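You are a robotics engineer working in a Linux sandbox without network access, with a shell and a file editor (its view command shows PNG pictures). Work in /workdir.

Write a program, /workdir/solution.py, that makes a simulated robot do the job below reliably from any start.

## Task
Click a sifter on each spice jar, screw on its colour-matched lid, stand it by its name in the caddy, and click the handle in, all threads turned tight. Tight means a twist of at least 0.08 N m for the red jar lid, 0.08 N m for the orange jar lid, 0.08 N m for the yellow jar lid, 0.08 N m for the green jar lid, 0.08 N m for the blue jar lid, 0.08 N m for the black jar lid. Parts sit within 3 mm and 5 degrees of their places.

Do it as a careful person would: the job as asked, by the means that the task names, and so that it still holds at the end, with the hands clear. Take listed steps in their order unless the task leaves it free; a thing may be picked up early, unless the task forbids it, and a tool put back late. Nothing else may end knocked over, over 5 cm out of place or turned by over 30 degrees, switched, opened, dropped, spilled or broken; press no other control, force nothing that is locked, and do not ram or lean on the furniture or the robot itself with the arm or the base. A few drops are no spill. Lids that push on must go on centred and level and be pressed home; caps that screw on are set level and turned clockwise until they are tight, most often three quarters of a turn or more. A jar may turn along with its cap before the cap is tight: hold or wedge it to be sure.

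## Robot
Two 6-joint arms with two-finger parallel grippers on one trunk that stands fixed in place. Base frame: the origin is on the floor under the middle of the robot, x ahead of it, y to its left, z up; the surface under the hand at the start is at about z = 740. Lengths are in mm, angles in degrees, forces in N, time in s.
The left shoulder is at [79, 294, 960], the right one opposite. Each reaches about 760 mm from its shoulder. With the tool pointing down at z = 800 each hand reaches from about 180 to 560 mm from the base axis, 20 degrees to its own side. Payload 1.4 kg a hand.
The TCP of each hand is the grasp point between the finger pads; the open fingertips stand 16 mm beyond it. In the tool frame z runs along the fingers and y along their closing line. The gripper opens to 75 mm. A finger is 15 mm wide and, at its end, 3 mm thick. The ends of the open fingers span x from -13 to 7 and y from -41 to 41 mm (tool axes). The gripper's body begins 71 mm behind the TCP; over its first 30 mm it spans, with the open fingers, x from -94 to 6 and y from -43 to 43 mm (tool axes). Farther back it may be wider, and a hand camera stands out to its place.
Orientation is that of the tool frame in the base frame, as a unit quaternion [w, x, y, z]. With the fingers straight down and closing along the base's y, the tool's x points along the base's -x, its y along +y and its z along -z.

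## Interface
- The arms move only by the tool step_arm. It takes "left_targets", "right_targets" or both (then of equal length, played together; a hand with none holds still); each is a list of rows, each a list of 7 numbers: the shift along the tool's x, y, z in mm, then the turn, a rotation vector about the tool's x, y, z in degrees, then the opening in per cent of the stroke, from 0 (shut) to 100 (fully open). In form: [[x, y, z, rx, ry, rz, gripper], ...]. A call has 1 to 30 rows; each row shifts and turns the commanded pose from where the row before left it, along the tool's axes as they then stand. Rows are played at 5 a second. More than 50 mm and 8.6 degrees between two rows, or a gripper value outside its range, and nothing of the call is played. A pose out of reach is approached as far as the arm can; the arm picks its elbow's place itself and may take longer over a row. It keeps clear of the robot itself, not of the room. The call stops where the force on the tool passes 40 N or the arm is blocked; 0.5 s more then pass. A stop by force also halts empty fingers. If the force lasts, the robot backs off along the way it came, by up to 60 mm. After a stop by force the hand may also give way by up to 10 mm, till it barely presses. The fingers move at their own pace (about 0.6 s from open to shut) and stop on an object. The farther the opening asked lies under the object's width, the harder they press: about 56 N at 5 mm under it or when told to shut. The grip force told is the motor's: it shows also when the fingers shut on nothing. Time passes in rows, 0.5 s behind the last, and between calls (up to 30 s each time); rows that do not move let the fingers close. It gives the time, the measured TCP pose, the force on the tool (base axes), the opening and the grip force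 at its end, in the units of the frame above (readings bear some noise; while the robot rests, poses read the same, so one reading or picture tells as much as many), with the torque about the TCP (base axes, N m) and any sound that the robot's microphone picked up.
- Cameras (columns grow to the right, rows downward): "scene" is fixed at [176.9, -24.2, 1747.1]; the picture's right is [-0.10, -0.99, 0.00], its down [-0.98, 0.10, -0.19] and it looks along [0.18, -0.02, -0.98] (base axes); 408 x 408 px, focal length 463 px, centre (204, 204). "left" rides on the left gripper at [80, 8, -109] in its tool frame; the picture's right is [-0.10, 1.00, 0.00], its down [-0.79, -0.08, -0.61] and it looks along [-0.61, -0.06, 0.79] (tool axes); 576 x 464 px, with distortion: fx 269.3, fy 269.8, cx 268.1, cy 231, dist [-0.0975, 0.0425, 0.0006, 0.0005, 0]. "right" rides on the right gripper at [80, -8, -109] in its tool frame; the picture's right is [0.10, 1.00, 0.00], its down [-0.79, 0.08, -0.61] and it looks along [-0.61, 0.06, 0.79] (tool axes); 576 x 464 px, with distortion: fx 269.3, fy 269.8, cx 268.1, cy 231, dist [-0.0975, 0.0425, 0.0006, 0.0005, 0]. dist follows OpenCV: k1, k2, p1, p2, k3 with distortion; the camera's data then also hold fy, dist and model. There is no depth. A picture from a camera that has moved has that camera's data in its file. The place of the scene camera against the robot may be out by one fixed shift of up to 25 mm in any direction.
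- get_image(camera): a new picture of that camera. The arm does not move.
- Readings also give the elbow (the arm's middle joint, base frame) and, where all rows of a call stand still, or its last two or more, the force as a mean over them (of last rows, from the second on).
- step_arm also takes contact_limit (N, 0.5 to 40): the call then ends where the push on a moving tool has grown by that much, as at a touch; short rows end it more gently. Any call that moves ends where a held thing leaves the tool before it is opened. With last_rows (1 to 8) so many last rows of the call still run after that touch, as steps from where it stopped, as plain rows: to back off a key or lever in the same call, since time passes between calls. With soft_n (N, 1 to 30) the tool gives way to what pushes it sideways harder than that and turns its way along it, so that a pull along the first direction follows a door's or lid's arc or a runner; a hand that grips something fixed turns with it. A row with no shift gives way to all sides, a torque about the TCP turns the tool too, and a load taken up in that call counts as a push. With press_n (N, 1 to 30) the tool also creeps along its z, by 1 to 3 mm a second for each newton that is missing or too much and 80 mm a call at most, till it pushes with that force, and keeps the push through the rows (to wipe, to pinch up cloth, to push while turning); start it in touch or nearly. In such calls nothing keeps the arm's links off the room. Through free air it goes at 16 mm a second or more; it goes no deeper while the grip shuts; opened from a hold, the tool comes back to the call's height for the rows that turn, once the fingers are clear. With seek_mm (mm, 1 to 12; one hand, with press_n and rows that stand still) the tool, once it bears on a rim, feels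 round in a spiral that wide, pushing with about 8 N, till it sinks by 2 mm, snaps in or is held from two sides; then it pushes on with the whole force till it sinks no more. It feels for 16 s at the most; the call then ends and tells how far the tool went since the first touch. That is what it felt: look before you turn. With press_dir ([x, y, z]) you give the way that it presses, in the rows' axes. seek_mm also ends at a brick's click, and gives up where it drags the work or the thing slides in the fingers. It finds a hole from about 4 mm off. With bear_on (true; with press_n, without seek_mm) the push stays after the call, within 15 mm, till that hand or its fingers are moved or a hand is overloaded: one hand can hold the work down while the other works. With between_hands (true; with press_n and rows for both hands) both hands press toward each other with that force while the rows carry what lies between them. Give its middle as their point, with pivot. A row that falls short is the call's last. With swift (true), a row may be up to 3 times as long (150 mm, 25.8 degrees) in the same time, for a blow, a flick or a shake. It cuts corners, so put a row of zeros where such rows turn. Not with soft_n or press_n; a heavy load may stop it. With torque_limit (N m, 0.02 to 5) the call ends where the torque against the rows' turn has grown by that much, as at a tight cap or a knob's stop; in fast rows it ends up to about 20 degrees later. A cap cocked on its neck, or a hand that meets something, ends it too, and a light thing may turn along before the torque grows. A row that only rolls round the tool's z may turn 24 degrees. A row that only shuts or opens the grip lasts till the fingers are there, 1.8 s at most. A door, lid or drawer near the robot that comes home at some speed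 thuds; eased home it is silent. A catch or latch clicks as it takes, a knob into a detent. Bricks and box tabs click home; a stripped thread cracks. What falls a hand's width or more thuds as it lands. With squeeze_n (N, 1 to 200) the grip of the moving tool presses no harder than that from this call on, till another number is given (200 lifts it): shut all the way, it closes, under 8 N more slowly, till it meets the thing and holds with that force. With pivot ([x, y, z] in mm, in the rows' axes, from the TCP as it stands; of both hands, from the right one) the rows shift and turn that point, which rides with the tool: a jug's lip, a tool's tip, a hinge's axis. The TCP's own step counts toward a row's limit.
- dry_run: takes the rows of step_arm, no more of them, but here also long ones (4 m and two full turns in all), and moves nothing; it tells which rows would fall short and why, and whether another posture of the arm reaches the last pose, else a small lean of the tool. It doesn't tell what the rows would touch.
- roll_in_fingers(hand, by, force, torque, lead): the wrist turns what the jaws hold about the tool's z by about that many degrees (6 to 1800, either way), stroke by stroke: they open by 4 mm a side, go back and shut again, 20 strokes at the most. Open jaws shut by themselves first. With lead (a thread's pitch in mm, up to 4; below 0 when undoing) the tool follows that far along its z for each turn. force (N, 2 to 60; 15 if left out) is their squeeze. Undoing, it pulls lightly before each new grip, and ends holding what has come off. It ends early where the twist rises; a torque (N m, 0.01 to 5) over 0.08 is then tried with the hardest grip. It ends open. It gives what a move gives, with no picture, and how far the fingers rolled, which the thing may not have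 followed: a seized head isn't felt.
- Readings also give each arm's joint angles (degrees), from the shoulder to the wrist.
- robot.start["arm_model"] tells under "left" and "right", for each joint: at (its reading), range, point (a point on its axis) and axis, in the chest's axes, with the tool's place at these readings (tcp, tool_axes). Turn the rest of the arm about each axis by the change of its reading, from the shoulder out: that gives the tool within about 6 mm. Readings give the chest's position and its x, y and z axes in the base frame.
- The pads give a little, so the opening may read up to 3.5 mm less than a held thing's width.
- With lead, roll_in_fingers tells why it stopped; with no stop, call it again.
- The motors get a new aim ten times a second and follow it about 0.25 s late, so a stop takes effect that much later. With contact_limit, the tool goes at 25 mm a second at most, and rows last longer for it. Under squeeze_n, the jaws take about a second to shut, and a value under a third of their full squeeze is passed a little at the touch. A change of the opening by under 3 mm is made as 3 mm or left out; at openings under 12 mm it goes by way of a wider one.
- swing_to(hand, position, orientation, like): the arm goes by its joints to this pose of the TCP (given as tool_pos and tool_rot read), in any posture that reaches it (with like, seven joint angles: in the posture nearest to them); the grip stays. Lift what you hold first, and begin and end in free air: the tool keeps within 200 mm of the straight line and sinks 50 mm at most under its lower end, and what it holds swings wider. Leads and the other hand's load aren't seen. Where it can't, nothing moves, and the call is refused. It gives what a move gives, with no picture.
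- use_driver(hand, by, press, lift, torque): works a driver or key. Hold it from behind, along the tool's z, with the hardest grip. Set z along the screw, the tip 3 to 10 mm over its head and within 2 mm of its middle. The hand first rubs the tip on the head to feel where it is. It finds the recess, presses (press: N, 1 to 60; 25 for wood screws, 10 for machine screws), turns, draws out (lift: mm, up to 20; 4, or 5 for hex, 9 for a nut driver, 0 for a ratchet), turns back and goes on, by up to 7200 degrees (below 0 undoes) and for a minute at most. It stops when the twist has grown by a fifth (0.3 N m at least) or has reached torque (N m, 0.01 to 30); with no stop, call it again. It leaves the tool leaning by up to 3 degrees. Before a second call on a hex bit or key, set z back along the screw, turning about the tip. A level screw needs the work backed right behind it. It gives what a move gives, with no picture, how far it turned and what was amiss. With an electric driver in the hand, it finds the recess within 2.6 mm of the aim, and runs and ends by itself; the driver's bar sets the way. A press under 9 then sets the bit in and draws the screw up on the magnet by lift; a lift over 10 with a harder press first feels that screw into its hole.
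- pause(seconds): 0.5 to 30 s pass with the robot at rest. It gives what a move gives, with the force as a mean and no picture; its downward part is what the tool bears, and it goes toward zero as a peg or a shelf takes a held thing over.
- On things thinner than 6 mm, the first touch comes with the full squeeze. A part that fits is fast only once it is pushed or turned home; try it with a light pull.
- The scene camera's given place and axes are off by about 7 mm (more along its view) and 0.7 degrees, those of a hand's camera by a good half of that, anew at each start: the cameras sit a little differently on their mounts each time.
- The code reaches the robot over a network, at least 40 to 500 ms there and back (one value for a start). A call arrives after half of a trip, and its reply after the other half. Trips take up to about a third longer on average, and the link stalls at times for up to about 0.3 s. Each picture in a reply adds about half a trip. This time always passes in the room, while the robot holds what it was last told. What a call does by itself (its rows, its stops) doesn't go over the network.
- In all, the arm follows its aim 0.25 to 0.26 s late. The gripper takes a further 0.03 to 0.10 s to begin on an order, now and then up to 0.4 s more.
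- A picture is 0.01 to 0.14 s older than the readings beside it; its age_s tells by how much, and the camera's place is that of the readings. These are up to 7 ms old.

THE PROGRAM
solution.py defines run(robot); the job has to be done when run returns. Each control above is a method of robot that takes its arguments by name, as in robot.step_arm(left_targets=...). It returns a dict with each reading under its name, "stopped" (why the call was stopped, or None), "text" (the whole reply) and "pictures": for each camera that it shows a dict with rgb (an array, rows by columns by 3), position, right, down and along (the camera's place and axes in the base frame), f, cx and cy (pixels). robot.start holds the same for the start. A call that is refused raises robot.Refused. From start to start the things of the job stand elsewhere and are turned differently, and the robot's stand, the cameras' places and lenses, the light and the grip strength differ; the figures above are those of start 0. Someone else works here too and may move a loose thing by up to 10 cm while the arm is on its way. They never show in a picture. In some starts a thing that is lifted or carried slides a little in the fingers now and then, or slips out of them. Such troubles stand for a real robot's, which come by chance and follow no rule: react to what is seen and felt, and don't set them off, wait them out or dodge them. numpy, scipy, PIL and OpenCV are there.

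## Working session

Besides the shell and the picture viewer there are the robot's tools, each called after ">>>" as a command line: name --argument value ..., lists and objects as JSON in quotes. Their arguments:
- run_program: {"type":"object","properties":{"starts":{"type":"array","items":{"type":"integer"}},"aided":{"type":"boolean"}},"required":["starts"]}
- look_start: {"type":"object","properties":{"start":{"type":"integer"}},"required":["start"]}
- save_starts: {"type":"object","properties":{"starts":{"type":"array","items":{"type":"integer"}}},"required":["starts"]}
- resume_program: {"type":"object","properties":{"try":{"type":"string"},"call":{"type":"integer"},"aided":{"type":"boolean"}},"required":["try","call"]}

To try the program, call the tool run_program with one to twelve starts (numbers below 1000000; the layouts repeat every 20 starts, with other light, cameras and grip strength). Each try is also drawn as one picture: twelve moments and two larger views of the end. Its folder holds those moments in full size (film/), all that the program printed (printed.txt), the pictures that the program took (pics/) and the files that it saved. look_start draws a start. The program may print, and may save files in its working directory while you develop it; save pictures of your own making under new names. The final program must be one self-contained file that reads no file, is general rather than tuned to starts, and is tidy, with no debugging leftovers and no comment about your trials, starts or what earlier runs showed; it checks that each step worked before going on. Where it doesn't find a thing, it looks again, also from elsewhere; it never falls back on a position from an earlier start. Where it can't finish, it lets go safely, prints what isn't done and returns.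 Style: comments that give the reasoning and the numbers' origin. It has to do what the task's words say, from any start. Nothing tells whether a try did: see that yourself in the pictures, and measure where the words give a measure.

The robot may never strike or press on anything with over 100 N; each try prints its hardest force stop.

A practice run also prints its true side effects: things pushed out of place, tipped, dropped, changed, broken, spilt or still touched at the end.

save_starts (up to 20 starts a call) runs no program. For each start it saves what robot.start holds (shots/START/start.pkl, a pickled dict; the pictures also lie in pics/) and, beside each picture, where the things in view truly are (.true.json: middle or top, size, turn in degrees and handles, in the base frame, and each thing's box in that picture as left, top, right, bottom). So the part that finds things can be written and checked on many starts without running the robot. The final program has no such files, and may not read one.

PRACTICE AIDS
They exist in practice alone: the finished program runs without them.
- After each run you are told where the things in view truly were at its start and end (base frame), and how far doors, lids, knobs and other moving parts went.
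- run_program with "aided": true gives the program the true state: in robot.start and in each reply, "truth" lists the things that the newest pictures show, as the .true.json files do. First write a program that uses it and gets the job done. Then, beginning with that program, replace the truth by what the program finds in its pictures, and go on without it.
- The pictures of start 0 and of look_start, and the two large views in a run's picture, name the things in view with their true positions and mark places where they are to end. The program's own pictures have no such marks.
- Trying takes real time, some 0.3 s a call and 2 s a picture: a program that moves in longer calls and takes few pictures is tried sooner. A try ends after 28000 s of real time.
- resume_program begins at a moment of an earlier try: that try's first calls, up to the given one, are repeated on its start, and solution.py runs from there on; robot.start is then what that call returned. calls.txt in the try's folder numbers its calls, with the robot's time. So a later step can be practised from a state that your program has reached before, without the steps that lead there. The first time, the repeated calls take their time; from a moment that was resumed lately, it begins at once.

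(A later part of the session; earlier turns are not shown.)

```bash
cd /workdir; cat src/a_geom.py src/b_belief.py
```

```text
import collections
import contextlib
import itertools

import cv2
import numpy as np
from scipy import ndimage

SIDE = {"left": 1, "right": -1}
TABLE = 740.0
PLATE_EDGE, PLATE_TOP = 164.0, 860.0    # the robot's own base plate
UP = np.array([0.0, 0.0, 1.0])
DOWN = np.diag([-1.0, 1.0, -1.0])       # the tool's axes with the fingers straight down


# --------------------------------------------------------------------------
# Poses: 4 x 4 matrices, mm and degrees
# --------------------------------------------------------------------------

def rot(vector):
    return cv2.Rodrigues(np.radians(np.asarray(vector, float)))[0]


def rotvec(matrix):
    """Rotation vector of a matrix, exact for tiny turns too."""
    skew = np.array([matrix[2, 1] - matrix[1, 2], matrix[0, 2] - matrix[2, 0],
                     matrix[1, 0] - matrix[0, 1]]) / 2
    sine, cosine = np.linalg.norm(skew), (np.trace(matrix) - 1) / 2
    if cosine < -0.9:
        return np.degrees(cv2.Rodrigues(np.ascontiguousarray(matrix))[0].ravel())
    return np.degrees(skew * (np.arctan2(sine, cosine) / sine if sine > 1e-12 else 1))


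def frame(position=(0, 0, 0), turn=(0, 0, 0)):
    pose = np.eye(4)
    pose[:3, :3] = turn if np.ndim(turn) == 2 else rot(turn)
    pose[:3, 3] = position
    return pose


def inverse(pose):
    return frame(-pose[:3, :3].T @ pose[:3, 3], pose[:3, :3].T)


def carry(pose, points):
    return np.asarray(points, float) @ pose[:3, :3].T + pose[:3, 3]


def shifted(pose, shift):
    return frame(shift) @ pose


def raised(pose, height):
    return shifted(pose, UP * height)


def twist(start, end):
    """Shift and turn from one pose to another, in base axes."""
    return np.r_[end[:3, 3] - start[:3, 3], rotvec(end[:3, :3] @ start[:3, :3].T)]


def nudged(pose, step):
    return frame(pose[:3, 3] + step[:3], rot(step[3:]) @ pose[:3, :3])


def line(start, end, mm=25.0, degrees=7.0):
    """Evenly spaced poses after start, up to and including end."""
    step = twist(start, end)
    count = int(max(1, np.ceil(np.linalg.norm(step[:3]) / mm),
                    np.ceil(np.linalg.norm(step[3:]) / degrees)))
    return [nudged(start, step * (i + 1) / count) for i in range(count)]


def pointing(position, heading=0.0, pitch=0.0, lean=0.0):
    """Tool pose: fingers down, leaned to the left, pitched forward, turned to heading."""
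    return frame(position, rot([0, 0, heading]) @ rot([0, -pitch, 0]) @ rot([lean, 0, 0]) @ DOWN)


def attitude(pose):
    """Heading, pitch and lean of a tool pose."""
    turn = pose[:3, :3] @ DOWN
    return np.degrees([np.arctan2(turn[1, 0], turn[0, 0]), np.arcsin(np.clip(turn[2, 0], -1, 1)),
                       np.arctan2(turn[2, 1], turn[2, 2])])


def level(heading, length=1.0):
    return length * np.array([np.cos(np.radians(heading)), np.sin(np.radians(heading)), 0])


def bearing(vector):
    return np.degrees(np.arctan2(vector[1], vector[0]))


def wrapped(angle, period=360.0):
    return (angle + period / 2) % period - period / 2


def lean_of(pose):
    return np.degrees(np.arccos(np.clip(pose[2, 2], -1, 1)))


def apart(a, b):
    """Distance in the table's plane between two poses or points."""
    a, b = (np.asarray(v)[:2, 3] if np.ndim(v) == 2 else np.asarray(v)[:2] for v in (a, b))
    return float(np.linalg.norm(a - b))


def distances(places, point):
    return np.linalg.norm(places[..., :2] - point[:2], axis=-1)


# --------------------------------------------------------------------------
# The arm's nominal geometry: robot.start["arm_model"] turned to zero angles
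# --------------------------------------------------------------------------

JOINT_RANGE = np.array([[-148, 173], [-88, 118], [2, 175], [-88, 88], [2, 178], [-118, 118]], float)
UPPER_ARM, FOREARM, WRIST = 264.0, np.hypot(60, 245), 74.0
ELBOW_BEND = np.arctan2(60, 245)            # the forearm is cranked by 60 mm
TCP_FROM_WRIST = np.array([44.0, 0.0, 166.3])
# Link, centre of mass (x, inward, z at zero angles) and kg: rough figures, which only
# shape how the sag varies with posture; its size is estimated from the pictures.
MASSES = ((1, (80, 0, 1092), 1.47), (2, (40, 0, 1370), 0.98), (3, (20, 0, 1520), 0.47),
          (4, (20, 0, 1543), 0.4), (5, (20, 70, 1543), 0.7))


class Chain:
    def __init__(self, hand):
        side = self.side = SIDE[hand]
        self.foot = np.array([60.0, 300.0 * side, 960.0])
        self.points = np.array([[x, 300 * side, z] for x, z in (
            (60, 919), (80, 960), (80, 1224), (20, 1469), (20, 1543), (20, 1543))], float)
        self.axes = np.array([[0, 0, -side], [0, 1, 0], [0, 1, 0], [0, 1, 0],
                              [-side, 0, 0], [0, 1, 0]], float)
        self.home = frame([64, 133.7 * side, 1543],
                          np.array([[1, 0, 0], [0, 0, -side], [0, side, 0]], float))

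    def links(self, q):
        pose, poses = np.eye(4), []
        for point, axis, angle in zip(self.points, self.axes, q):
            turn = rot(axis * angle)
            pose = pose @ frame(point - turn @ point, turn)
            poses.append(pose)
        return poses

    def tool(self, q):
        return self.links(q)[-1] @ self.home

    def joint_lines(self, q):
        """A point on each joint's axis and its direction, and the links' poses."""
        links = self.links(q)
        points = np.array([carry(pose, p) for pose, p in zip(links, self.points)])
        axes = np.array([pose[:3, :3] @ a for pose, a in zip(links, self.axes)])
        return points, axes, links

    def torques(self, q, force, point):
        """Joint torques (N m) that a force at a point gives."""
        points, axes, _ = self.joint_lines(q)
        return (axes * np.cross((point - points) / 1000, force)).sum(1)

    def gravity(self, q):
        points, axes, links = self.joint_lines(q)
        total = np.zeros(6)
        for link, (x, inward, z), mass in MASSES:
            arm = (carry(links[link], [x, (300 - inward) * self.side, z]) - points) / 1000
            total[:link + 1] += (9.81 * mass * (axes[:, 1] * arm[:, 0] - axes[:, 0] * arm[:, 1]))[:link + 1]
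        return total

    def polar(self, pose):
        """Distance and bearing from the arm's foot, height, heading against that bearing, pitch
        and lean. Blending these moves the hand as the arm likes it and keeps a load upright."""
        swing = bearing(pose[:3, 3] - self.foot)
        heading, pitch, lean = attitude(pose)
        return np.array([apart(pose, self.foot), swing, pose[2, 3], wrapped(heading - swing), pitch, lean])

    def unpolar(self, values):
        out, swing, height, heading, pitch, lean = values
        return pointing([*(self.foot + level(swing, out))[:2], height], swing + heading, pitch, lean)

    def solve(self, pose):
        """Joint angles (elbow up) for a tool pose, or None where it is too far."""
        turn = pose[:3, :3]
        wrist = pose[:3, 3] - turn @ TCP_FROM_WRIST - self.foot
        swing = np.arctan2(wrist[1], wrist[0])
        ahead = np.array([np.cos(swing), np.sin(swing), 0])
        aside = np.array([-ahead[1], ahead[0], 0])
        fingers = turn[:, 2]
        pitch = np.arctan2(fingers @ ahead, fingers[2]) % (2 * np.pi)
        out = wrist @ ahead - 20 - WRIST * np.sin(pitch)
        high = wrist[2] - WRIST * np.cos(pitch)
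        cosine = (out ** 2 + high ** 2 - UPPER_ARM ** 2 - FOREARM ** 2) / (2 * UPPER_ARM * FOREARM)
        if abs(cosine) > 1:
            return None
        bend = np.arccos(cosine)
        shoulder = np.arctan2(out, high) - np.arctan2(FOREARM * np.sin(bend), UPPER_ARM + FOREARM * cosine)
        elbow = bend + ELBOW_BEND
        pitch_axis = np.cos(pitch) * ahead - np.sin(pitch) * UP
        roll = np.arctan2(pitch_axis @ turn[:, 1], pitch_axis @ turn[:, 0])
        return np.degrees([-self.side * swing, shoulder, elbow, pitch - shoulder - elbow,
                           np.pi / 2 + self.side * np.arcsin(np.clip(fingers @ aside, -1, 1)),
                           self.side * roll])


def slack(q):
    """Degrees to the nearest joint limit. An elbow 13 degrees from straight counts as one, at half
    weight: straighter, it gains under 4 mm of reach, and the controller's force reckoning runs wild."""
    if q is None:
        return -90.0
    return min((q - JOINT_RANGE[:, 0]).min(), (JOINT_RANGE[:, 1] - q).min(),
               (q[2] - np.degrees(ELBOW_BEND) - 13) / 2)


# --------------------------------------------------------------------------
# Belief: one Kalman filter over the arms' errors, the cameras' and all places
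# --------------------------------------------------------------------------

class Belief:
    def __init__(self):
        self.mean = np.zeros(0)
        self.cov = np.zeros((0, 0))

    def add(self, spread, mean=0.0):
        spread = np.asarray(spread, float)
        index = np.arange(len(self.mean), len(self.mean) + len(spread))
        self.mean = np.r_[self.mean, np.zeros(len(spread))]
        self.cov = np.pad(self.cov, (0, len(spread)))
        self.reset(index, spread, mean)
        return index

    def reset(self, index, spread, mean=0.0):
        self.mean[index] = mean
        self.cov[index] = 0
        self.cov[:, index] = 0
        self.cov[index, index] = np.square(spread)

    def tie(self, index, slopes):
        """Let freshly reset values also share the errors of those that they were derived from."""
        shared = slopes @ self.cov
        self.cov[index] += shared
        self.cov[:, index] += shared.T
        self.cov[np.ix_(index, index)] += shared @ slopes.T

    def loosen(self, index, spread):
        """spread: a deviation for each value, or rows of changes that they may make together."""
        ways = np.diag(spread) if np.ndim(spread) == 1 else spread
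        self.cov[np.ix_(index, index)] += ways.T @ ways

    def fade(self, index, keep, spread):
        """Let values that wander about zero lose all but the share keep of what was known."""
        self.mean[index] *= keep
        self.cov[index] *= keep[:, None]
        self.cov[:, index] *= keep
        self.loosen(index, np.sqrt(1 - keep ** 2) * spread)

    def slopes(self, pose_of, index):
        """How a pose (a function of the values) shifts and turns with each value."""
        pose, result = pose_of(self.mean), np.zeros((6, len(self.mean)))
        for i in index:
            values = self.mean.copy()
            values[i] += 1e-3
            result[:, i] = twist(pose, pose_of(values)) / 1e-3
        return result


class Thing:
    """A rigid thing: a rough pose, in the base frame or in its holder's, and a correction to it.
    Its origin is the middle of its underside."""

    ON_TABLE = np.array([1, 1, 0.01, 0.01, 0.01, 1])

    def __init__(self, belief, kind, colour=None):
        self.belief, self.kind, self.colour = belief, kind, colour
        self.index = belief.add(np.zeros(6))
        self.rough = None       # None while its place is unknown
        self.holder = None      # an arm, or the thing that it sits in
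        self.top = None         # of a jar: None, "sifter" or "lid"
        self.turned = 0.0       # of a jar: how many degrees its lid has been turned
        self.fast = False       # a jar's lid is tight, the handle has clicked in
        self.votes = collections.Counter()      # the colours that close pictures have shown it to have

    def __str__(self):
        return " ".join(filter(None, (self.colour, self.kind)))

    def stand(self, x, y, yaw=0.0, spread=2.0):
        self.put(frame([x, y, TABLE], [0, 0, yaw]), self.ON_TABLE * spread)

    def put(self, pose, spread, holder=None):
        self.rough, self.holder = pose, holder
        self.belief.reset(self.index, spread)

    def local(self, values=None):
        values = self.belief.mean if values is None else values
        return nudged(self.rough, values[self.index])

    def pose(self, values=None):
        local = self.local(values)
        return local if self.holder is None else self.holder.pose(values) @ local

    def may_turn(self, axis, pivot, degrees):
        """Allow for a turn about an axis through pivot, both in the holder's frame."""
        turn = degrees * np.asarray(axis)
        self.belief.loosen(self.index, np.r_[np.cross(np.radians(turn), self.local()[:3, 3] - pivot), turn][None])

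    @property
    def at(self):
        return self.pose()[:3, 3]

    @property
    def depends_on(self):
        return self.index if self.holder is None else np.r_[self.index, self.holder.index]


# --------------------------------------------------------------------------
# Cameras
# --------------------------------------------------------------------------

def given_pose(picture):
    u, _, v = np.linalg.svd(np.array([picture["right"], picture["down"], picture["along"]], float).T)
    return frame(picture["position"], u @ v)


def behind_plate(eye, points):
    """Which points the plate hides from a camera over it; the robot may stand 10 mm further out."""
    ahead = PLATE_EDGE + 10 - eye[0]
    share = ahead / np.maximum(points[..., 0] - eye[0], 1e-6)
    return (ahead > 0) & (eye[2] + share * (points[..., 2] - eye[2]) < PLATE_TOP)


class View:
    """A picture with its lens and the best known pose of its camera."""

    def __init__(self, picture, pose):
        self.rgb = np.ascontiguousarray(picture["rgb"])
        self.smooth = cv2.GaussianBlur(self.rgb.astype(np.float32), (0, 0), 0.6)
        self.focal = np.array([picture["f"], picture.get("fy", picture["f"])], float)
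        self.centre = np.array([picture["cx"], picture["cy"]], float)
        self.dist = np.array(picture.get("dist", np.zeros(5)), float)
        self.pose = pose
        self.hidden = np.zeros(self.rgb.shape[:2], np.uint8)

    @property
    def eye(self):
        return self.pose[:3, 3]

    def project(self, points):
        local = (np.asarray(points, float) - self.eye) @ self.pose[:3, :3]
        depth = np.maximum(local[..., 2], 1.0)
        x, y = np.clip(local[..., 0] / depth, -3, 3), np.clip(local[..., 1] / depth, -3, 3)
        k1, k2, p1, p2, k3 = self.dist
        r = x * x + y * y
        gain = 1 + r * (k1 + r * (k2 + r * k3))
        return np.stack([x * gain + 2 * p1 * x * y + p2 * (r + 2 * x * x),
                         y * gain + p1 * (r + 2 * y * y) + 2 * p2 * x * y], -1) * self.focal + self.centre

    def sample(self, pixels, image=None):
        image = self.smooth if image is None else image
        pixels = np.asarray(pixels, np.float32)
        grid = pixels.reshape(-1, pixels.shape[-2], 2)
        values = cv2.remap(image, grid[..., 0], grid[..., 1], cv2.INTER_LINEAR,
                           borderMode=cv2.BORDER_REPLICATE)
        return values.reshape(pixels.shape[:-1] + image.shape[2:])

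    def shows(self, pixels, border=3):
        height, width = self.hidden.shape
        inside = ((pixels > border) & (pixels < [width - 1 - border, height - 1 - border])).all(-1)
        return inside & (self.sample(pixels, self.hidden) == 0)

    def faces(self, points):
        return ((points - self.eye) @ self.pose[:3, 2] > 35) & ~behind_plate(self.eye, points)

    def hide(self, corners, grow):
        """Mask the convex body with these corners."""
        mix = np.linspace(0, 1, 5)[:, None, None, None]
        points = (mix * corners[:, None] + (1 - mix) * corners[None]).reshape(-1, 3)
        points = points[(points - self.eye) @ self.pose[:3, 2] > 10]
        if len(points):
            hull = cv2.convexHull(np.clip(self.project(points), -3000, 3000).astype(np.int32))
            cv2.fillConvexPoly(self.hidden, hull, 255)
            cv2.polylines(self.hidden, [hull], True, 255, 2 * grow + 1)
```

```bash
cd /workdir; cat src/c_arm.py
```

```text
# --------------------------------------------------------------------------
# An arm: where its hand truly is, and how to get it somewhere
# --------------------------------------------------------------------------

class Setback(Exception):
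    """A step did not work; the caller looks again and tries anew."""


STROKE = 75.0
PLAY = np.array([0.07, 0.04, 0.04, 0.06, 0.08, 0.08])       # degrees left unexplained, per joint
# The joints give like springs (degrees per N m): 80 N m/rad in the arm, 10 in the wrist.
GIVE = np.degrees(1 / np.array([80.0, 80.0, 80.0, 10.0, 10.0, 10.0]))
FRICTION = np.array([0.24, 0.70, 0.50, 0.35, 0.37, 0.40])   # degrees a joint rests short of its aim
STICKING = np.array([0.08, 0.1, 0.08, 0.12, 0.2, 0.2])      # and how much that scatters


def eased(rows):
    """Shares of a way for each row, slow at both ends."""
    count = int(np.ceil(1.3 * rows)) + 1
    return (1 - np.cos(np.pi * np.arange(1, count + 1) / count)) / 2


class Arm:
    """The readings come from the motors. The true pose follows from them through a shifted,
    tilted foot, a zero error in each joint, sag under gravity and the gears' backlash."""

    def __init__(self, robot, hand, belief):
        self.robot, self.hand, self.belief = robot, hand, belief
        self.chain = Chain(hand)
        self.foot = belief.add([8, 6, 4, 0.6, 0.8, 0.01], [0, 0, 0, 0, -0.8, 0])
        self.zero = belief.add([0.5, 0.5, 0.5, 2.2, 2.2, 2.2])
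        self.sag = belief.add([0, 0.02, 0.02, 0.08, 0.15, 0.15], [0, 0.04, 0.025, 0.26, 0.2, 0.2])
        self.backlash = belief.add([0.06] * 6, 0.13)
        self.play = belief.add(PLAY)
        self.index = np.r_[self.foot, self.zero, self.sag, self.backlash, self.play]
        self.mount = belief.add([3.5] * 3 + [0.25] * 3)
        side = SIDE[hand]
        right, along = np.array([-0.0975 * side, 0.9952, 0]), np.array([-0.609, -0.0597 * side, 0.7909])
        self.camera_mount = given_pose({"position": [80, 8 * side, -109.4], "right": right,
                                        "down": np.cross(along, right), "along": along})
        self.reading_bias = np.zeros(3)
        self.lift = 0.0                 # N upward, on a load; below zero while it presses down
        self.lift_point = np.zeros(3)   # where, in the tool frame
        self.trailing = np.zeros(6)     # -1 to 1: where each link lies in its backlash
        self.q = self.chain.solve(self.read_pose(robot.start))
        self.note(robot.start)
        self.note_picture(robot.start["pictures"][hand])
        self.aim, self.aim_is_sure = self.chain.tool(self.q), True
        self.friction, self.droop = FRICTION, np.zeros(6)
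        self.opening = 100.0
        self.held, self.held_width = None, 0.0
        self.parked = False
        self.heard = ""
        self.fingers = Thing(belief, "fingers")
        self.fingers.put(np.eye(4), np.zeros(6), self)
        self.finger_sightings = 0

    # ---- where it is

    def read_pose(self, reply):
        w, x, y, z = reply[self.hand + "_tool_rot"]
        sine = np.linalg.norm([x, y, z])
        turn = np.degrees(2 * np.arctan2(sine, w)) * np.array([x, y, z]) / max(sine, 1e-9)
        return frame(np.array(reply[self.hand + "_tool_pos"]) - self.reading_bias, turn)

    def set_angles(self, q):
        if q is not None:
            moved = np.abs(q - self.q)
            self.trailing = np.clip(self.trailing - (q - self.q) * (moved > 0.1) / 0.15, -1, 1)
            self.belief.fade(self.play, np.exp(-moved / 2 - moved.max() / 40), PLAY)
            self.q = q
        self.load = self.chain.gravity(self.q) - self.effort(self.q)

    def effort(self, q):
        """The joint torques that the lift takes."""
        if not self.lift:
            return np.zeros(6)
        return self.chain.torques(q, self.lift * UP, carry(self.chain.tool(q), self.lift_point))

    def note(self, reply):
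        self.reply = reply
        self.width = reply[self.hand + "_grip_width"]
        self.force = np.array(reply.get(self.hand + "_mean force", reply[self.hand + "_ft_force"]))
        self.twist = reply[self.hand + "_torque"][2]
        self.set_angles(self.chain.solve(self.read_pose(reply)))

    def note_picture(self, picture):
        """A picture's camera data give the read pose with more digits than the readings do."""
        pose = given_pose(picture) @ inverse(self.camera_mount)
        error = np.clip(self.read_pose(self.reply)[:3, 3] - pose[:3, 3], -1, 1)
        self.reading_bias = self.reading_bias + error * (0.3 if self.reading_bias.any() else 1)
        self.set_angles(self.chain.solve(pose))

    def joint_error(self, values, load, trailing):
        weighed = np.tanh(load / 0.1)       # 0.1 N m of weight takes up the backlash
        side = weighed + (1 - np.abs(weighed)) * trailing
        return values[self.zero] + values[self.sag] * load + values[self.backlash] * side + values[self.play]

    def footing(self, values):
        step = values[self.foot]
        return frame(self.chain.foot + step[:3], step[3:]) @ frame(-self.chain.foot)

    def pose(self, values=None):
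        values = self.belief.mean if values is None else values
        q = self.q + self.joint_error(values, self.load, self.trailing)
        return self.footing(values) @ self.chain.tool(q)

    def camera_in_hand(self, values=None):
        values = self.belief.mean if values is None else values
        return nudged(self.camera_mount, values[self.mount])

    def camera(self, values=None):
        return self.pose(values) @ self.camera_in_hand(values)

    def angles_for(self, pose, trailing=0.0):
        """The readings at which the hand truly has this pose, or None."""
        values = self.belief.mean
        q = self.chain.solve(inverse(self.footing(values)) @ pose)
        if q is None:
            return None
        return q - self.joint_error(values, self.chain.gravity(q) - self.effort(q), trailing)

    def slack_at(self, pose):
        values = self.belief.mean
        q = self.chain.solve(inverse(self.footing(values)) @ pose)
        return slack(None if q is None else q - values[self.zero])

    def reachable(self, pose):
        """High up, the wrist can't point straight down far out: the pose tipped outward as needed."""
        across = level(bearing(pose[:3, 3] - self.chain.foot) - 90)
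        for tip in np.arange(0, 25, 1.5):
            tipped = nudged(pose, np.r_[0, 0, 0, across * tip])
            if self.slack_at(tipped) >= 2.5:
                return tipped
        return None

    # ---- moving

    def send(self, aims, rest=0, **options):
        """Play aims (joint readings) as rows. Rows are steps, so the aim is kept track of here,
        rounded as the controller rounds them; else the two would drift apart by millimetres."""
        rows, pose = [], self.aim
        for aim in aims:
            for point in line(pose, self.chain.tool(aim), 49, 8.5):
                step = inverse(pose) @ point
                shift, turn = step[:3, 3].round(1), rotvec(step[:3, :3]).round(2)
                rows.append([*shift.tolist(), *turn.tolist(), self.opening])
                pose = pose @ frame(shift, turn)
        rows += [[0.0] * 6 + [self.opening]] * rest
        for first in range(0, len(rows), 30):
            reply = self.robot.step_arm(**{self.hand + "_targets": rows[first:first + 30]}, **options)
            self.note(reply)
            self.heard += str(reply.get("heard", ""))
            self.aim_is_sure &= "out of reach" not in reply["text"]
            if reply["stopped"]:
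                self.fix_aim()
                raise Setback(f"the {self.hand} arm {reply['stopped'].split(';')[0]}")
        self.aim = pose

    def fix_aim(self):
        """After a stop or a pose out of reach, the aim is known only roughly; a swing to where
        the hand is sets it anew."""
        position, orientation, like = (self.reply[self.hand + name] for name in
                                       ("_tool_pos", "_tool_rot", "_joint angles"))
        self.aim, self.aim_is_sure = self.read_pose(self.reply), False
        with contextlib.suppress(self.robot.Refused):
            self.note(self.robot.swing_to(hand=self.hand, position=position, orientation=orientation, like=like))
            self.aim_is_sure = True

    def angles_along(self, poses):
        path, last, trailing = [], self.q, self.trailing
        for pose in poses:
            q = self.angles_for(pose, trailing)
            if slack(q) < 0.5:
                raise Setback(f"out of the {self.hand} arm's reach")
            trailing = np.clip(trailing - (q - last) / 0.3, -1, 1)
            last = self.angles_for(pose, trailing)
            path.append(last)
        return path

    def follow(self, path, rest=0):
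        """Run through joint angles, aiming ahead of each moving joint by its friction."""
        start, anchor, way, aims = self.q, self.q, np.zeros(6), []
        for q in path:
            moving = np.abs(q - anchor) > 0.08
            way = np.where(moving, np.sign(q - anchor), way)
            anchor = np.where(moving, q, anchor)
            aims.append(anchor + way * self.friction + self.droop + GIVE * self.effort(anchor))
        self.send(aims, rest)
        return way * (np.abs(self.q - start) > 0.5), self.q - anchor

    def glide(self, poses, rest=0):
        """Follow poses in free air, and learn a little from where the joints come to rest."""
        if not self.aim_is_sure:
            self.fix_aim()
        way, past = self.follow(self.angles_along(poses), rest)
        past = np.clip(past, -0.5, 0.5) * (way != 0)
        self.friction = self.friction - 0.06 * way * past
        self.droop = self.droop - 0.06 * past
        if poses and np.linalg.norm(self.miss(poses[-1], np.zeros(3))) > 20:
            raise Setback(f"the {self.hand} arm didn't get to where it was sent")

    def slide(self, goal, mm=20.0):
        """A straight move that starts and ends gently, at about mm a row."""
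        start = self.pose()
        step = twist(start, goal)
        rows = max(np.linalg.norm(step[:3]) / mm, np.linalg.norm(step[3:]) / 5)
        self.glide([nudged(start, step * share) for share in eased(rows)])

    def steer(self, goal, point, mm=2.0, rest=0):
        """A short, exact move of a point of the hand. A joint that moves at all sticks and slips
        by a tenth of a degree or two, so only those move that gain more than this puts at risk."""
        wanted = self.angles_along([goal])[0] - self.q
        points, axes, _ = self.chain.joint_lines(self.q)
        lever = np.radians(np.cross(axes, carry(self.chain.tool(self.q), point) - points))
        effect = np.hstack([lever * [1, 1, 0.5], axes * 0.7]).T     # a degree weighs 0.7 mm
        risk = (effect ** 2).sum(0) * STICKING ** 2
        options = []
        for moving in itertools.product((0, 1), repeat=6):
            step = np.linalg.lstsq(effect * moving, effect @ wanted, rcond=None)[0]
            options.append((np.sum((effect @ (wanted - step)) ** 2) + risk @ moving, step))
        step = min(options, key=lambda option: option[0])[1]
        count = int(np.linalg.norm(step @ lever) / mm) + 2
        self.follow([self.q + step * (i + 1) / count for i in range(count)], rest)

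    def miss(self, goal, point):
        return carry(self.pose(), point) - carry(goal, point)

    def settle(self, goal, point, within, tries):
        """Correct the hand until this point of it is sideways within so many mm of its goal;
        returns what is left."""
        for tried in itertools.count():
            miss = self.miss(goal, point)
            if tried == tries or np.hypot(*miss[:2]) < within and abs(miss[2]) < 2 * within:
                return np.hypot(*miss[:2])
            self.steer(goal, point, rest=1)

    def bear(self, poses, forces, point, rest=0):
        """Hold these poses while pushing down with these forces at a point of the hand.
        The aims lie beyond the poses by what each joint gives under its share of the force."""
        aims, last, self.lift_point = [], self.q, point
        for pose, force in zip(poses, forces):
            self.lift = -force
            q = self.angles_for(pose)
            if slack(q) < 0.5:
                raise Setback(f"out of the {self.hand} arm's reach")
            aims.append(q + GIVE * self.effort(q) + self.droop + self.friction * np.clip((q - last) / 0.5, -1, 1))
            last = q
        self.send(aims, rest)

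    def pushing_aim(self, pose, force):
        """Where the aim lies while the hand pushes down with this force."""
        q = self.chain.solve(pose)
        return self.chain.tool(q + GIVE * self.chain.torques(q, -force * UP, pose[:3, 3]))

    def has_clicked(self):
        return "snap" in self.heard or "click" in self.heard

    def take(self, thing, weight):
        self.held, self.held_width, self.lift = thing, self.width, weight
        self.lift_point = thing.local()[:3, 3] if thing else np.zeros(3)

    def still_holds(self):
        return self.width > self.held_width - 5

    def open_to(self, width):
        """Takes effect with the next rows."""
        self.opening = float(np.clip(100 * width / STROKE, 0, 100))

    def grip(self, width, **options):
        self.open_to(width)
        self.send([], rest=1, **options)
```

```bash
cd /workdir; cat src/d_measure.py
```

```text
# --------------------------------------------------------------------------
# The things' shapes, as measured in close pictures (mm, from the underside)
# --------------------------------------------------------------------------

SIFTER_R, SIFTER_H = 19.0, 9.0
LID_R, LID_H = 23.0, 22.0
JAR_H, SIFTED_H, CAPPED_H = 80.0, 81.3, 84.0    # a jar: bare, with its sifter, with its lid tight
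SIFTER_RESTS, LID_RESTS = 73.0, 67.0    # their undersides when laid on a jar, before the click or turn
THREAD_PITCH = 4.0                      # so a lid comes down on its seat after 450 degrees
CADDY_SIZE = np.array([204.0, 160.0, 30.0])
WELL_R, WELL_FLOOR = 23.3, 8.0
# Where each spice's name stands in the caddy; a name's label has the colour of its jar's label and lid.
WELLS = {"green": (-66, 36), "blue": (0, 36), "black": (66, 36),            # thyme, garlic, pepper
         "red": (-66, -36), "orange": (0, -36), "yellow": (66, -36)}        # paprika, cayenne, curry
LABEL_Y, LABEL_SIZE = 69.3, np.array([52.0, 15.0])
STAND_SIZE, STAND_FLOOR = np.array([96.0, 52.0, 22.0]), 4.0
GRIP_Z, GRIP_R, LEG_X, LEG_R = 135.5, 8.9, 33.0, 3.9        # the handle
HANDLE_RESTS, HANDLE_FLOOR = 9.0, 7.0   # its legs' ends in the caddy, before and after the click

# A finger's two edges as its hand's camera sees them: tool x, y beyond the pad, z.
FINGER_SLANT = np.array([[5.4, 0, 16.1], [-5.3, 0, 15.4], [-17.5, 0.3, 3.7], [-30.5, 1.0, -11.4],
                         [-46.5, 2.4, -27.0]])
FINGER_BACK = np.array([[5.2, 3.3, 14.1], [5.3, 5.3, 2.8], [5.1, 7.8, -10.8], [4.9, 17.1, -32.5],
                        [5.9, 24.3, -52.5]])

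DARKER, EITHER, BRIGHTER = -1, 0, 1     # the inside of an outline against its outside


def arc(radius, z, count, middle=0.0, half=np.pi, centre=(0, 0), inside=EITHER):
    """Part of a level circle: points, the way out of the outline, and its contrast."""
    angles = middle + half * ((np.arange(count) + 0.5) * 2 / count - 1)
    out = np.c_[np.cos(angles), np.sin(angles), np.zeros(count)]
    return out * radius + [*centre, z], out, np.cross(UP, out), inside


def segment(start, end, out, count, inside=EITHER):
    start, end = np.asarray(start, float), np.asarray(end, float)
    share = (np.arange(count)[:, None] + 0.5) / count
    way = (end - start) / np.linalg.norm(end - start)
    return start + share * (end - start), np.tile(out, (count, 1)), np.tile(way, (count, 1)), inside


def flanks(eye, start, end, radius, count):
    """The two sides of a rod, as seen from eye."""
    start, end = np.asarray(start, float), np.asarray(end, float)
    axis = (end - start) / np.linalg.norm(end - start)
    sight = eye - start - axis * ((eye - start) @ axis)
    distance = np.linalg.norm(sight)
    if distance < 1.5 * radius:
        return []
    sight, near = sight / distance, radius / distance
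    outs = [near * sight + side * np.sqrt(1 - near ** 2) * np.cross(axis, sight) for side in (-1, 1)]
    sides = [segment(start + radius * out, end + radius * out, out, count) for out in outs]
    return [(*(np.vstack([a, b]) for a, b in zip(sides[0][:3], sides[1][:3])), EITHER)]


def rectangle(size, z, centre=(0, 0), count=5):
    corners = np.array([[1, 1], [-1, 1], [-1, -1], [1, -1], [1, 1]]) * size[:2] / 2 + centre
    sides = [segment([*(0.9 * a + 0.1 * b), z], [*(0.1 * a + 0.9 * b), z], out, count)
             for a, b, out in zip(corners, corners[1:], ([0, 1, 0], [-1, 0, 0], [0, -1, 0], [1, 0, 0]))]
    return (*(np.vstack([side[i] for side in sides]) for i in range(3)), EITHER)


def outlines(thing, eye):
    """The edges that a thing shows toward eye (given in its own frame)."""
    toward, distance = np.arctan2(eye[1], eye[0]), np.hypot(eye[0], eye[1])
    near = np.arccos(min(1.0, LID_R / max(distance, 1.0)))      # half the side that faces the eye

    def sifter(z):
        return [arc(18.8, z, 32), arc(1.7, z, 8)]

    def lid(z):
        found = [arc(22.6, z - 0.2, 28, toward + np.pi, np.pi - near)]
        if near > 0.6:
            found += [arc(22.6, z - LID_H, 14, toward, 0.8 * near)]
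        return found + flanks(eye, [0, 0, z - LID_H + 2], [0, 0, z - 2], 22.8, 4)

    if thing.kind == "fingers":
        found = []
        for side, (edge, out) in itertools.product((-1, 1), ((FINGER_SLANT, -1), (FINGER_BACK, 1))):
            edge = (edge + [0, thing.holder.width / 2, 0]) * [1, side, 1]
            pieces = [segment(a, b, [0, side * out, 0], 5) for a, b in zip(edge, edge[1:])]
            found.append((*(np.vstack([piece[i] for piece in pieces]) for i in range(3)), DARKER))
        return found
    if thing.kind == "sifter":
        return sifter(SIFTER_H)
    if thing.kind == "lid":
        return lid(LID_H)
    if thing.kind == "jar":
        found = flanks(eye, [0, 0, 29], [0, 0, 52], 22.4, 7)      # along the label
        if near > 1.0:
            # The spice ends sharply against the glass, but garlic is too pale: its label serves.
            for z in (28.5, 52.5) if thing.colour == "blue" else (5.2, 56.0):
                found += [arc(22.4, z, 14, toward, 0.7 * near)]
        if thing.top == "lid":
            return found + lid(height_of(thing))
        if thing.top == "sifter":
            return found + sifter(SIFTED_H)
        return found + [arc(14.35, JAR_H, 32, inside=DARKER)]
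    if thing.kind == "caddy":
        z = CADDY_SIZE[2]
        found = [rectangle(CADDY_SIZE, z, count=10)]
        for x, y in WELLS.values():
            found += [arc(WELL_R, z, 20, centre=(x, y), inside=DARKER),
                      rectangle(LABEL_SIZE, z, (x, np.sign(y) * LABEL_Y), 3)]
        return found + [arc(4.5, z, 8, centre=(x, 0), inside=DARKER) for x in (-LEG_X, LEG_X)]
    if thing.kind == "stand":
        return [rectangle(STAND_SIZE, STAND_SIZE[2], count=8)]
    found = flanks(eye, [-17, 0, GRIP_Z], [17, 0, GRIP_Z], GRIP_R, 8)
    for x in (-LEG_X, LEG_X):
        found += flanks(eye, [x, 0, 4], [x, 0, GRIP_Z - 24], LEG_R, 20)
        found += [arc(LEG_R, 2.5, 4, np.arctan2(-eye[1], x - eye[0]), 0.6, (x, 0))]     # its rounded end
    return found


def lid_height(turned):
    return max(CAPPED_H - LID_H, LID_RESTS - THREAD_PITCH * turned / 360)


def height_of(thing):
    if thing.kind == "jar":
        return {None: JAR_H, "sifter": SIFTED_H, "lid": lid_height(thing.turned) + LID_H}[thing.top]
    return {"sifter": SIFTER_H, "lid": LID_H, "caddy": CADDY_SIZE[2], "stand": STAND_SIZE[2],
            "handle": GRIP_Z + GRIP_R}[thing.kind]


def behind_drum(eye, points, radius, height):
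    """Which points an upright cylinder on the origin hides from eye."""
    sight = eye - points
    a = (sight[:, :2] ** 2).sum(1) + 1e-9
    b = (sight[:, :2] * points[:, :2]).sum(1)
    span = np.sqrt(np.maximum(b * b - a * ((points[:, :2] ** 2).sum(1) - radius ** 2), 0))
    ends = np.sort((np.array([[0], [height]]) - points[:, 2]) / (sight[:, 2] + 1e-9), 0)
    return np.maximum((-b - span) / a, ends[0]).clip(0) < np.minimum((-b + span) / a, ends[1]).clip(None, 1)


def behind_box(eye, points, size):
    with np.errstate(divide="ignore", invalid="ignore"):
        low = (size * [-0.5, -0.5, 0] - points) / (eye - points)
        high = (size * [0.5, 0.5, 1] - points) / (eye - points)
    return np.maximum(np.minimum(low, high).max(1), 0) < np.minimum(np.maximum(low, high).min(1), 1)


def hides(thing, eye, points):
    back = inverse(thing.pose())
    eye, points = carry(back, eye), carry(back, points)
    if thing.kind in ("caddy", "stand"):
        return behind_box(eye, points, CADDY_SIZE if thing.kind == "caddy" else STAND_SIZE)
    if thing.kind == "handle":
        return np.zeros(len(points), bool)
    return behind_drum(eye, points, SIFTER_R + 1 if thing.kind == "sifter" else LID_R + 1, height_of(thing))


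def hide_hand(view, arm):
    pose = arm.pose()
    tip = np.vstack([FINGER_SLANT[:4], FINGER_BACK[:3], [[5.4, 3, 16.1]]])
    root = np.vstack([FINGER_SLANT[3:], FINGER_BACK[2:], [[-75, 6, -50], [6, 6, -62], [6, 28, -62]]])
    for side, part in itertools.product((-1, 1), (tip, root)):
        view.hide(carry(pose, (part + [0, arm.width / 2, 0]) * [1, side, 1]), 3)
    view.hide(carry(pose, list(itertools.product((-94, 8), (-66, 66), (-60, -130)))), 3)


# --------------------------------------------------------------------------
# Measuring: fit the outlines to a picture's edges and update the belief
# --------------------------------------------------------------------------

class Trace:
    """The visible outline points of one thing in one view."""

    def __init__(self, view, thing, others):
        self.thing = thing
        pose = thing.pose()
        parts = outlines(thing, carry(inverse(pose), view.eye))
        local, out, way = (np.vstack([part[i] for part in parts]) for i in range(3))
        part = np.concatenate([np.full(len(p[0]), i) for i, p in enumerate(parts)])
        inside = np.concatenate([np.full(len(p[0]), p[3]) for p in parts])
        points = carry(pose, local)
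        pixels = view.project(points)
        tangent = view.project(carry(pose, local + 0.1 * way)) - pixels
        normal = tangent[:, ::-1] * [1, -1] / (np.linalg.norm(tangent, axis=1, keepdims=True) + 1e-9)
        normal *= np.sign(((view.project(carry(pose, local + 0.1 * out)) - pixels) * normal).sum(1))[:, None]
        keep = view.shows(pixels) & view.faces(points)
        for other in others:
            if other is not thing and keep.any():
                keep &= ~hides(other, view.eye, points)
        self.share = keep.mean()
        self.local, self.normal, self.part, self.inside = local[keep], normal[keep], part[keep], inside[keep]

    def __len__(self):
        return len(self.local)

    def thinned(self, step):
        self.local, self.normal, self.part, self.inside = (
            values[::step] for values in (self.local, self.normal, self.part, self.inside))
        return self

    def points(self):
        return carry(self.thing.pose(), self.local)

    def contrast(self, view, pixels, step, image=None):
        """Colour step across the outline, were it at these pixels (any leading axes)."""
        change = view.sample(pixels - step * self.normal, image) - view.sample(pixels + step * self.normal, image)
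        return np.linalg.norm(change, axis=-1) * (change.sum(-1) * self.inside >= 0)

    def edges(self, view, reach):
        """Offsets along the normals to the best edge within reach pixels, and which are sound."""
        pixels = view.project(self.points())
        offsets = np.arange(-reach - 0.5, reach + 0.6, 0.5)
        profile = self.contrast(view, pixels + offsets[:, None, None] * self.normal, 0.5)
        peaks = (profile[1:-1] >= profile[2:]) & (profile[1:-1] > profile[:-2])
        merit = peaks * profile[1:-1] * np.exp(-0.5 * (offsets[1:-1, None] / reach) ** 2)
        best, each = merit.argmax(0) + 1, np.arange(len(self))
        low, top, high = (profile[best + i, each] for i in (-1, 0, 1))
        offset = offsets[best] + 0.25 * (low - high) / np.minimum(low - 2 * top + high, -1e-6)
        # Grain and wood figure stay under some 8 grey levels a pixel.
        return offset, (merit.max(0) > 0) & (top > 9)


class Survey:
    """Fits things to one view. camera_of gives the camera's pose from the belief's values;
    things are all that may stand in the way."""

    def __init__(self, belief, view, camera_of, camera_index, things):
        self.belief, self.view, self.things = belief, view, things
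        self.camera_of, self.camera_index = camera_of, camera_index
        self.support = {}       # thing: share of its visible outline that lies on an edge
        self.visible = {}       # thing: share of its outline that is in sight
        self.blurred = {}

    def traces(self, things):
        self.view.pose = self.camera_of(self.belief.mean)
        traces = [Trace(self.view, thing, self.things) for thing in things]
        return [trace for trace in traces if len(trace) >= 12]

    def pixel_slopes(self, trace, camera_slopes):
        """How the trace's pixels move with each of the belief's values: points x 2 x values."""
        points, thing = trace.points(), trace.thing
        pixels = self.view.project(points)
        push = np.stack([self.view.project(points + 0.01 * axis) - pixels for axis in np.eye(3)], -1) / 0.01

        def by_twist(centre):
            return np.concatenate([push, np.radians(np.cross((points - centre)[:, None], push))], -1)

        return (by_twist(thing.at) @ self.belief.slopes(thing.pose, thing.depends_on)
                - by_twist(self.view.eye) @ camera_slopes)

    def merits(self, trace, shifts, blur):
        """How well the outline lies on edges after each of these shifts (pixels) of its points."""
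        if blur not in self.blurred:
            self.blurred[blur] = cv2.GaussianBlur(self.view.smooth, (0, 0), 0.5 * blur)
        pixels = self.view.project(trace.points()) + shifts
        contrast = trace.contrast(self.view, pixels, 0.7 * blur, self.blurred[blur]) * self.view.shows(pixels)
        return np.sqrt(np.minimum(contrast, 70)).sum(1)

    def search(self, things):
        """Try the three ways in which the belief leaves these outlines most freedom, on a grid
        over three deviations, and go to where they fit the picture best."""
        traces = [trace.thinned(3 if len(things) > 2 else 1) for trace in self.traces(things)]
        if not traces:
            return
        camera_slopes = self.belief.slopes(self.camera_of, self.camera_index)
        slopes = [self.pixel_slopes(trace, camera_slopes) for trace in traces]
        flat = np.vstack([s.reshape(-1, s.shape[-1]) for s in slopes])
        gain = self.belief.cov @ flat.T
        power, ways = np.linalg.eigh(flat @ gain)
        power, ways = np.maximum(power[::-1][:3], 1e-9), ways[:, ::-1][:, :3]
        spread = np.sqrt(2 * power / len(flat))         # pixels, root mean square
        pitch = max(1.0, (spread.prod() / 25) ** (1 / 3), spread[0] / 10)
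        axes = [np.arange(-np.ceil(3 * s / pitch), np.ceil(3 * s / pitch) + 1) * pitch / s
                if s > 0.4 * pitch else [0.0] for s in spread]
        grid = np.array([g for g in itertools.product(*axes) if np.linalg.norm(g) < 3.6])
        changes = gain @ ways / np.sqrt(power)
        merit = sum(self.merits(trace, np.einsum("pav,gv->gpa", slope @ changes, grid), pitch)
                    for trace, slope in zip(traces, slopes))
        self.belief.mean = self.belief.mean + changes @ grid[np.argmax(merit * (1 - 0.005 * (grid ** 2).sum(1)))]

    def align(self, things, prior, most):
        """Slide each outline by itself to its best fit, by so many pixels at most, and move the
        belief to where most of them agree."""
        cov, rows, shifts = self.belief.cov, [], []
        camera_slopes = self.belief.slopes(self.camera_of, self.camera_index)
        for trace in self.traces(things):
            slope = self.pixel_slopes(trace, camera_slopes).mean(0)
            reach = int(min(most, 3 * np.sqrt(np.trace(slope @ cov @ slope.T)) + 1))
            grid = np.array(list(itertools.product(range(-reach, reach + 1), repeat=2)), float)
            merit = self.merits(trace, grid[:, None], 1.5) * (1 - 0.05 * (grid ** 2).sum(1) / reach ** 2)
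            rows.append(slope)
            shifts.append(grid[merit.argmax()] + slope @ (self.belief.mean - prior))
        if rows:
            rows, shifts = np.vstack(rows), np.concatenate(shifts)
            noise = np.full(len(shifts), 2.0)
            for _ in range(5):
                change = cov @ rows.T @ np.linalg.solve(rows @ cov @ rows.T + np.diag(noise), shifts)
                noise = 0.5 + np.repeat(((shifts - rows @ change) ** 2).reshape(-1, 2).sum(1), 2)
            self.belief.mean = prior + change

    def refine(self, things, prior, reach):
        """One Gauss-Newton step; returns the information that the edges give."""
        count = len(prior)
        information, pull = np.zeros((count, count)), np.zeros(count)
        traces = self.traces(things)
        camera_slopes = self.belief.slopes(self.camera_of, self.camera_index)
        for trace in traces:
            offset, sound = trace.edges(self.view, reach)
            self.support[trace.thing] = np.mean(sound & (np.abs(offset) < 0.9))
            self.visible[trace.thing] = trace.share
            if sound.mean() < 0.4 or (reach <= 2 and self.support[trace.thing] < 0.4):
                continue
            slopes = np.einsum("pav,pa->pv", self.pixel_slopes(trace, camera_slopes), trace.normal)
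            # Edges are good to 0.3 px each; glare swells or shrinks a whole outline by
            # about as much, and shading shifts it by half of that.
            noise = np.diag(0.3 ** 2 * (1 + (offset / (0.3 * reach)) ** 2) ** 2 + 1e6 * ~sound)
            noise += (trace.part[:, None] == trace.part) * (0.3 ** 2 + 0.15 ** 2 * trace.normal @ trace.normal.T)
            weighted = np.linalg.solve(noise, slopes).T
            information += weighted @ slopes
            pull += weighted @ (offset * sound + slopes @ (self.belief.mean - prior))
        cov = self.belief.cov
        self.belief.mean = prior + np.linalg.solve(np.eye(count) + cov @ information, cov @ pull)
        return information

    def run(self, subjects=None):
        belief = self.belief
        prior, prior_cov = belief.mean.copy(), belief.cov
        things = [trace.thing for trace in self.traces(subjects or self.things)]
        for in_hand in (False, True):
            self.search([thing for thing in things if isinstance(thing.holder, Arm) == in_hand])
        for most in (12, 5):
            self.align(things, prior, most)
        for reach in (4, 3, 2, 2):
            information = self.refine(things, prior, reach)
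        cov = np.linalg.solve(np.eye(len(prior)) + prior_cov @ information, prior_cov)
        belief.cov = (cov + cov.T) / 2
        self.view.pose = self.camera_of(belief.mean)
        return self

    def sees(self, thing):
        """What sits in a thing hides much of it, but vouches for it."""
        return any(share >= 0.5 for seen, share in self.support.items() if thing in (seen, seen.holder))

    def misses(self, thing):
        return self.visible.get(thing, 0) > 0.5 and self.support[thing] < 0.4 and not self.sees(thing)
```

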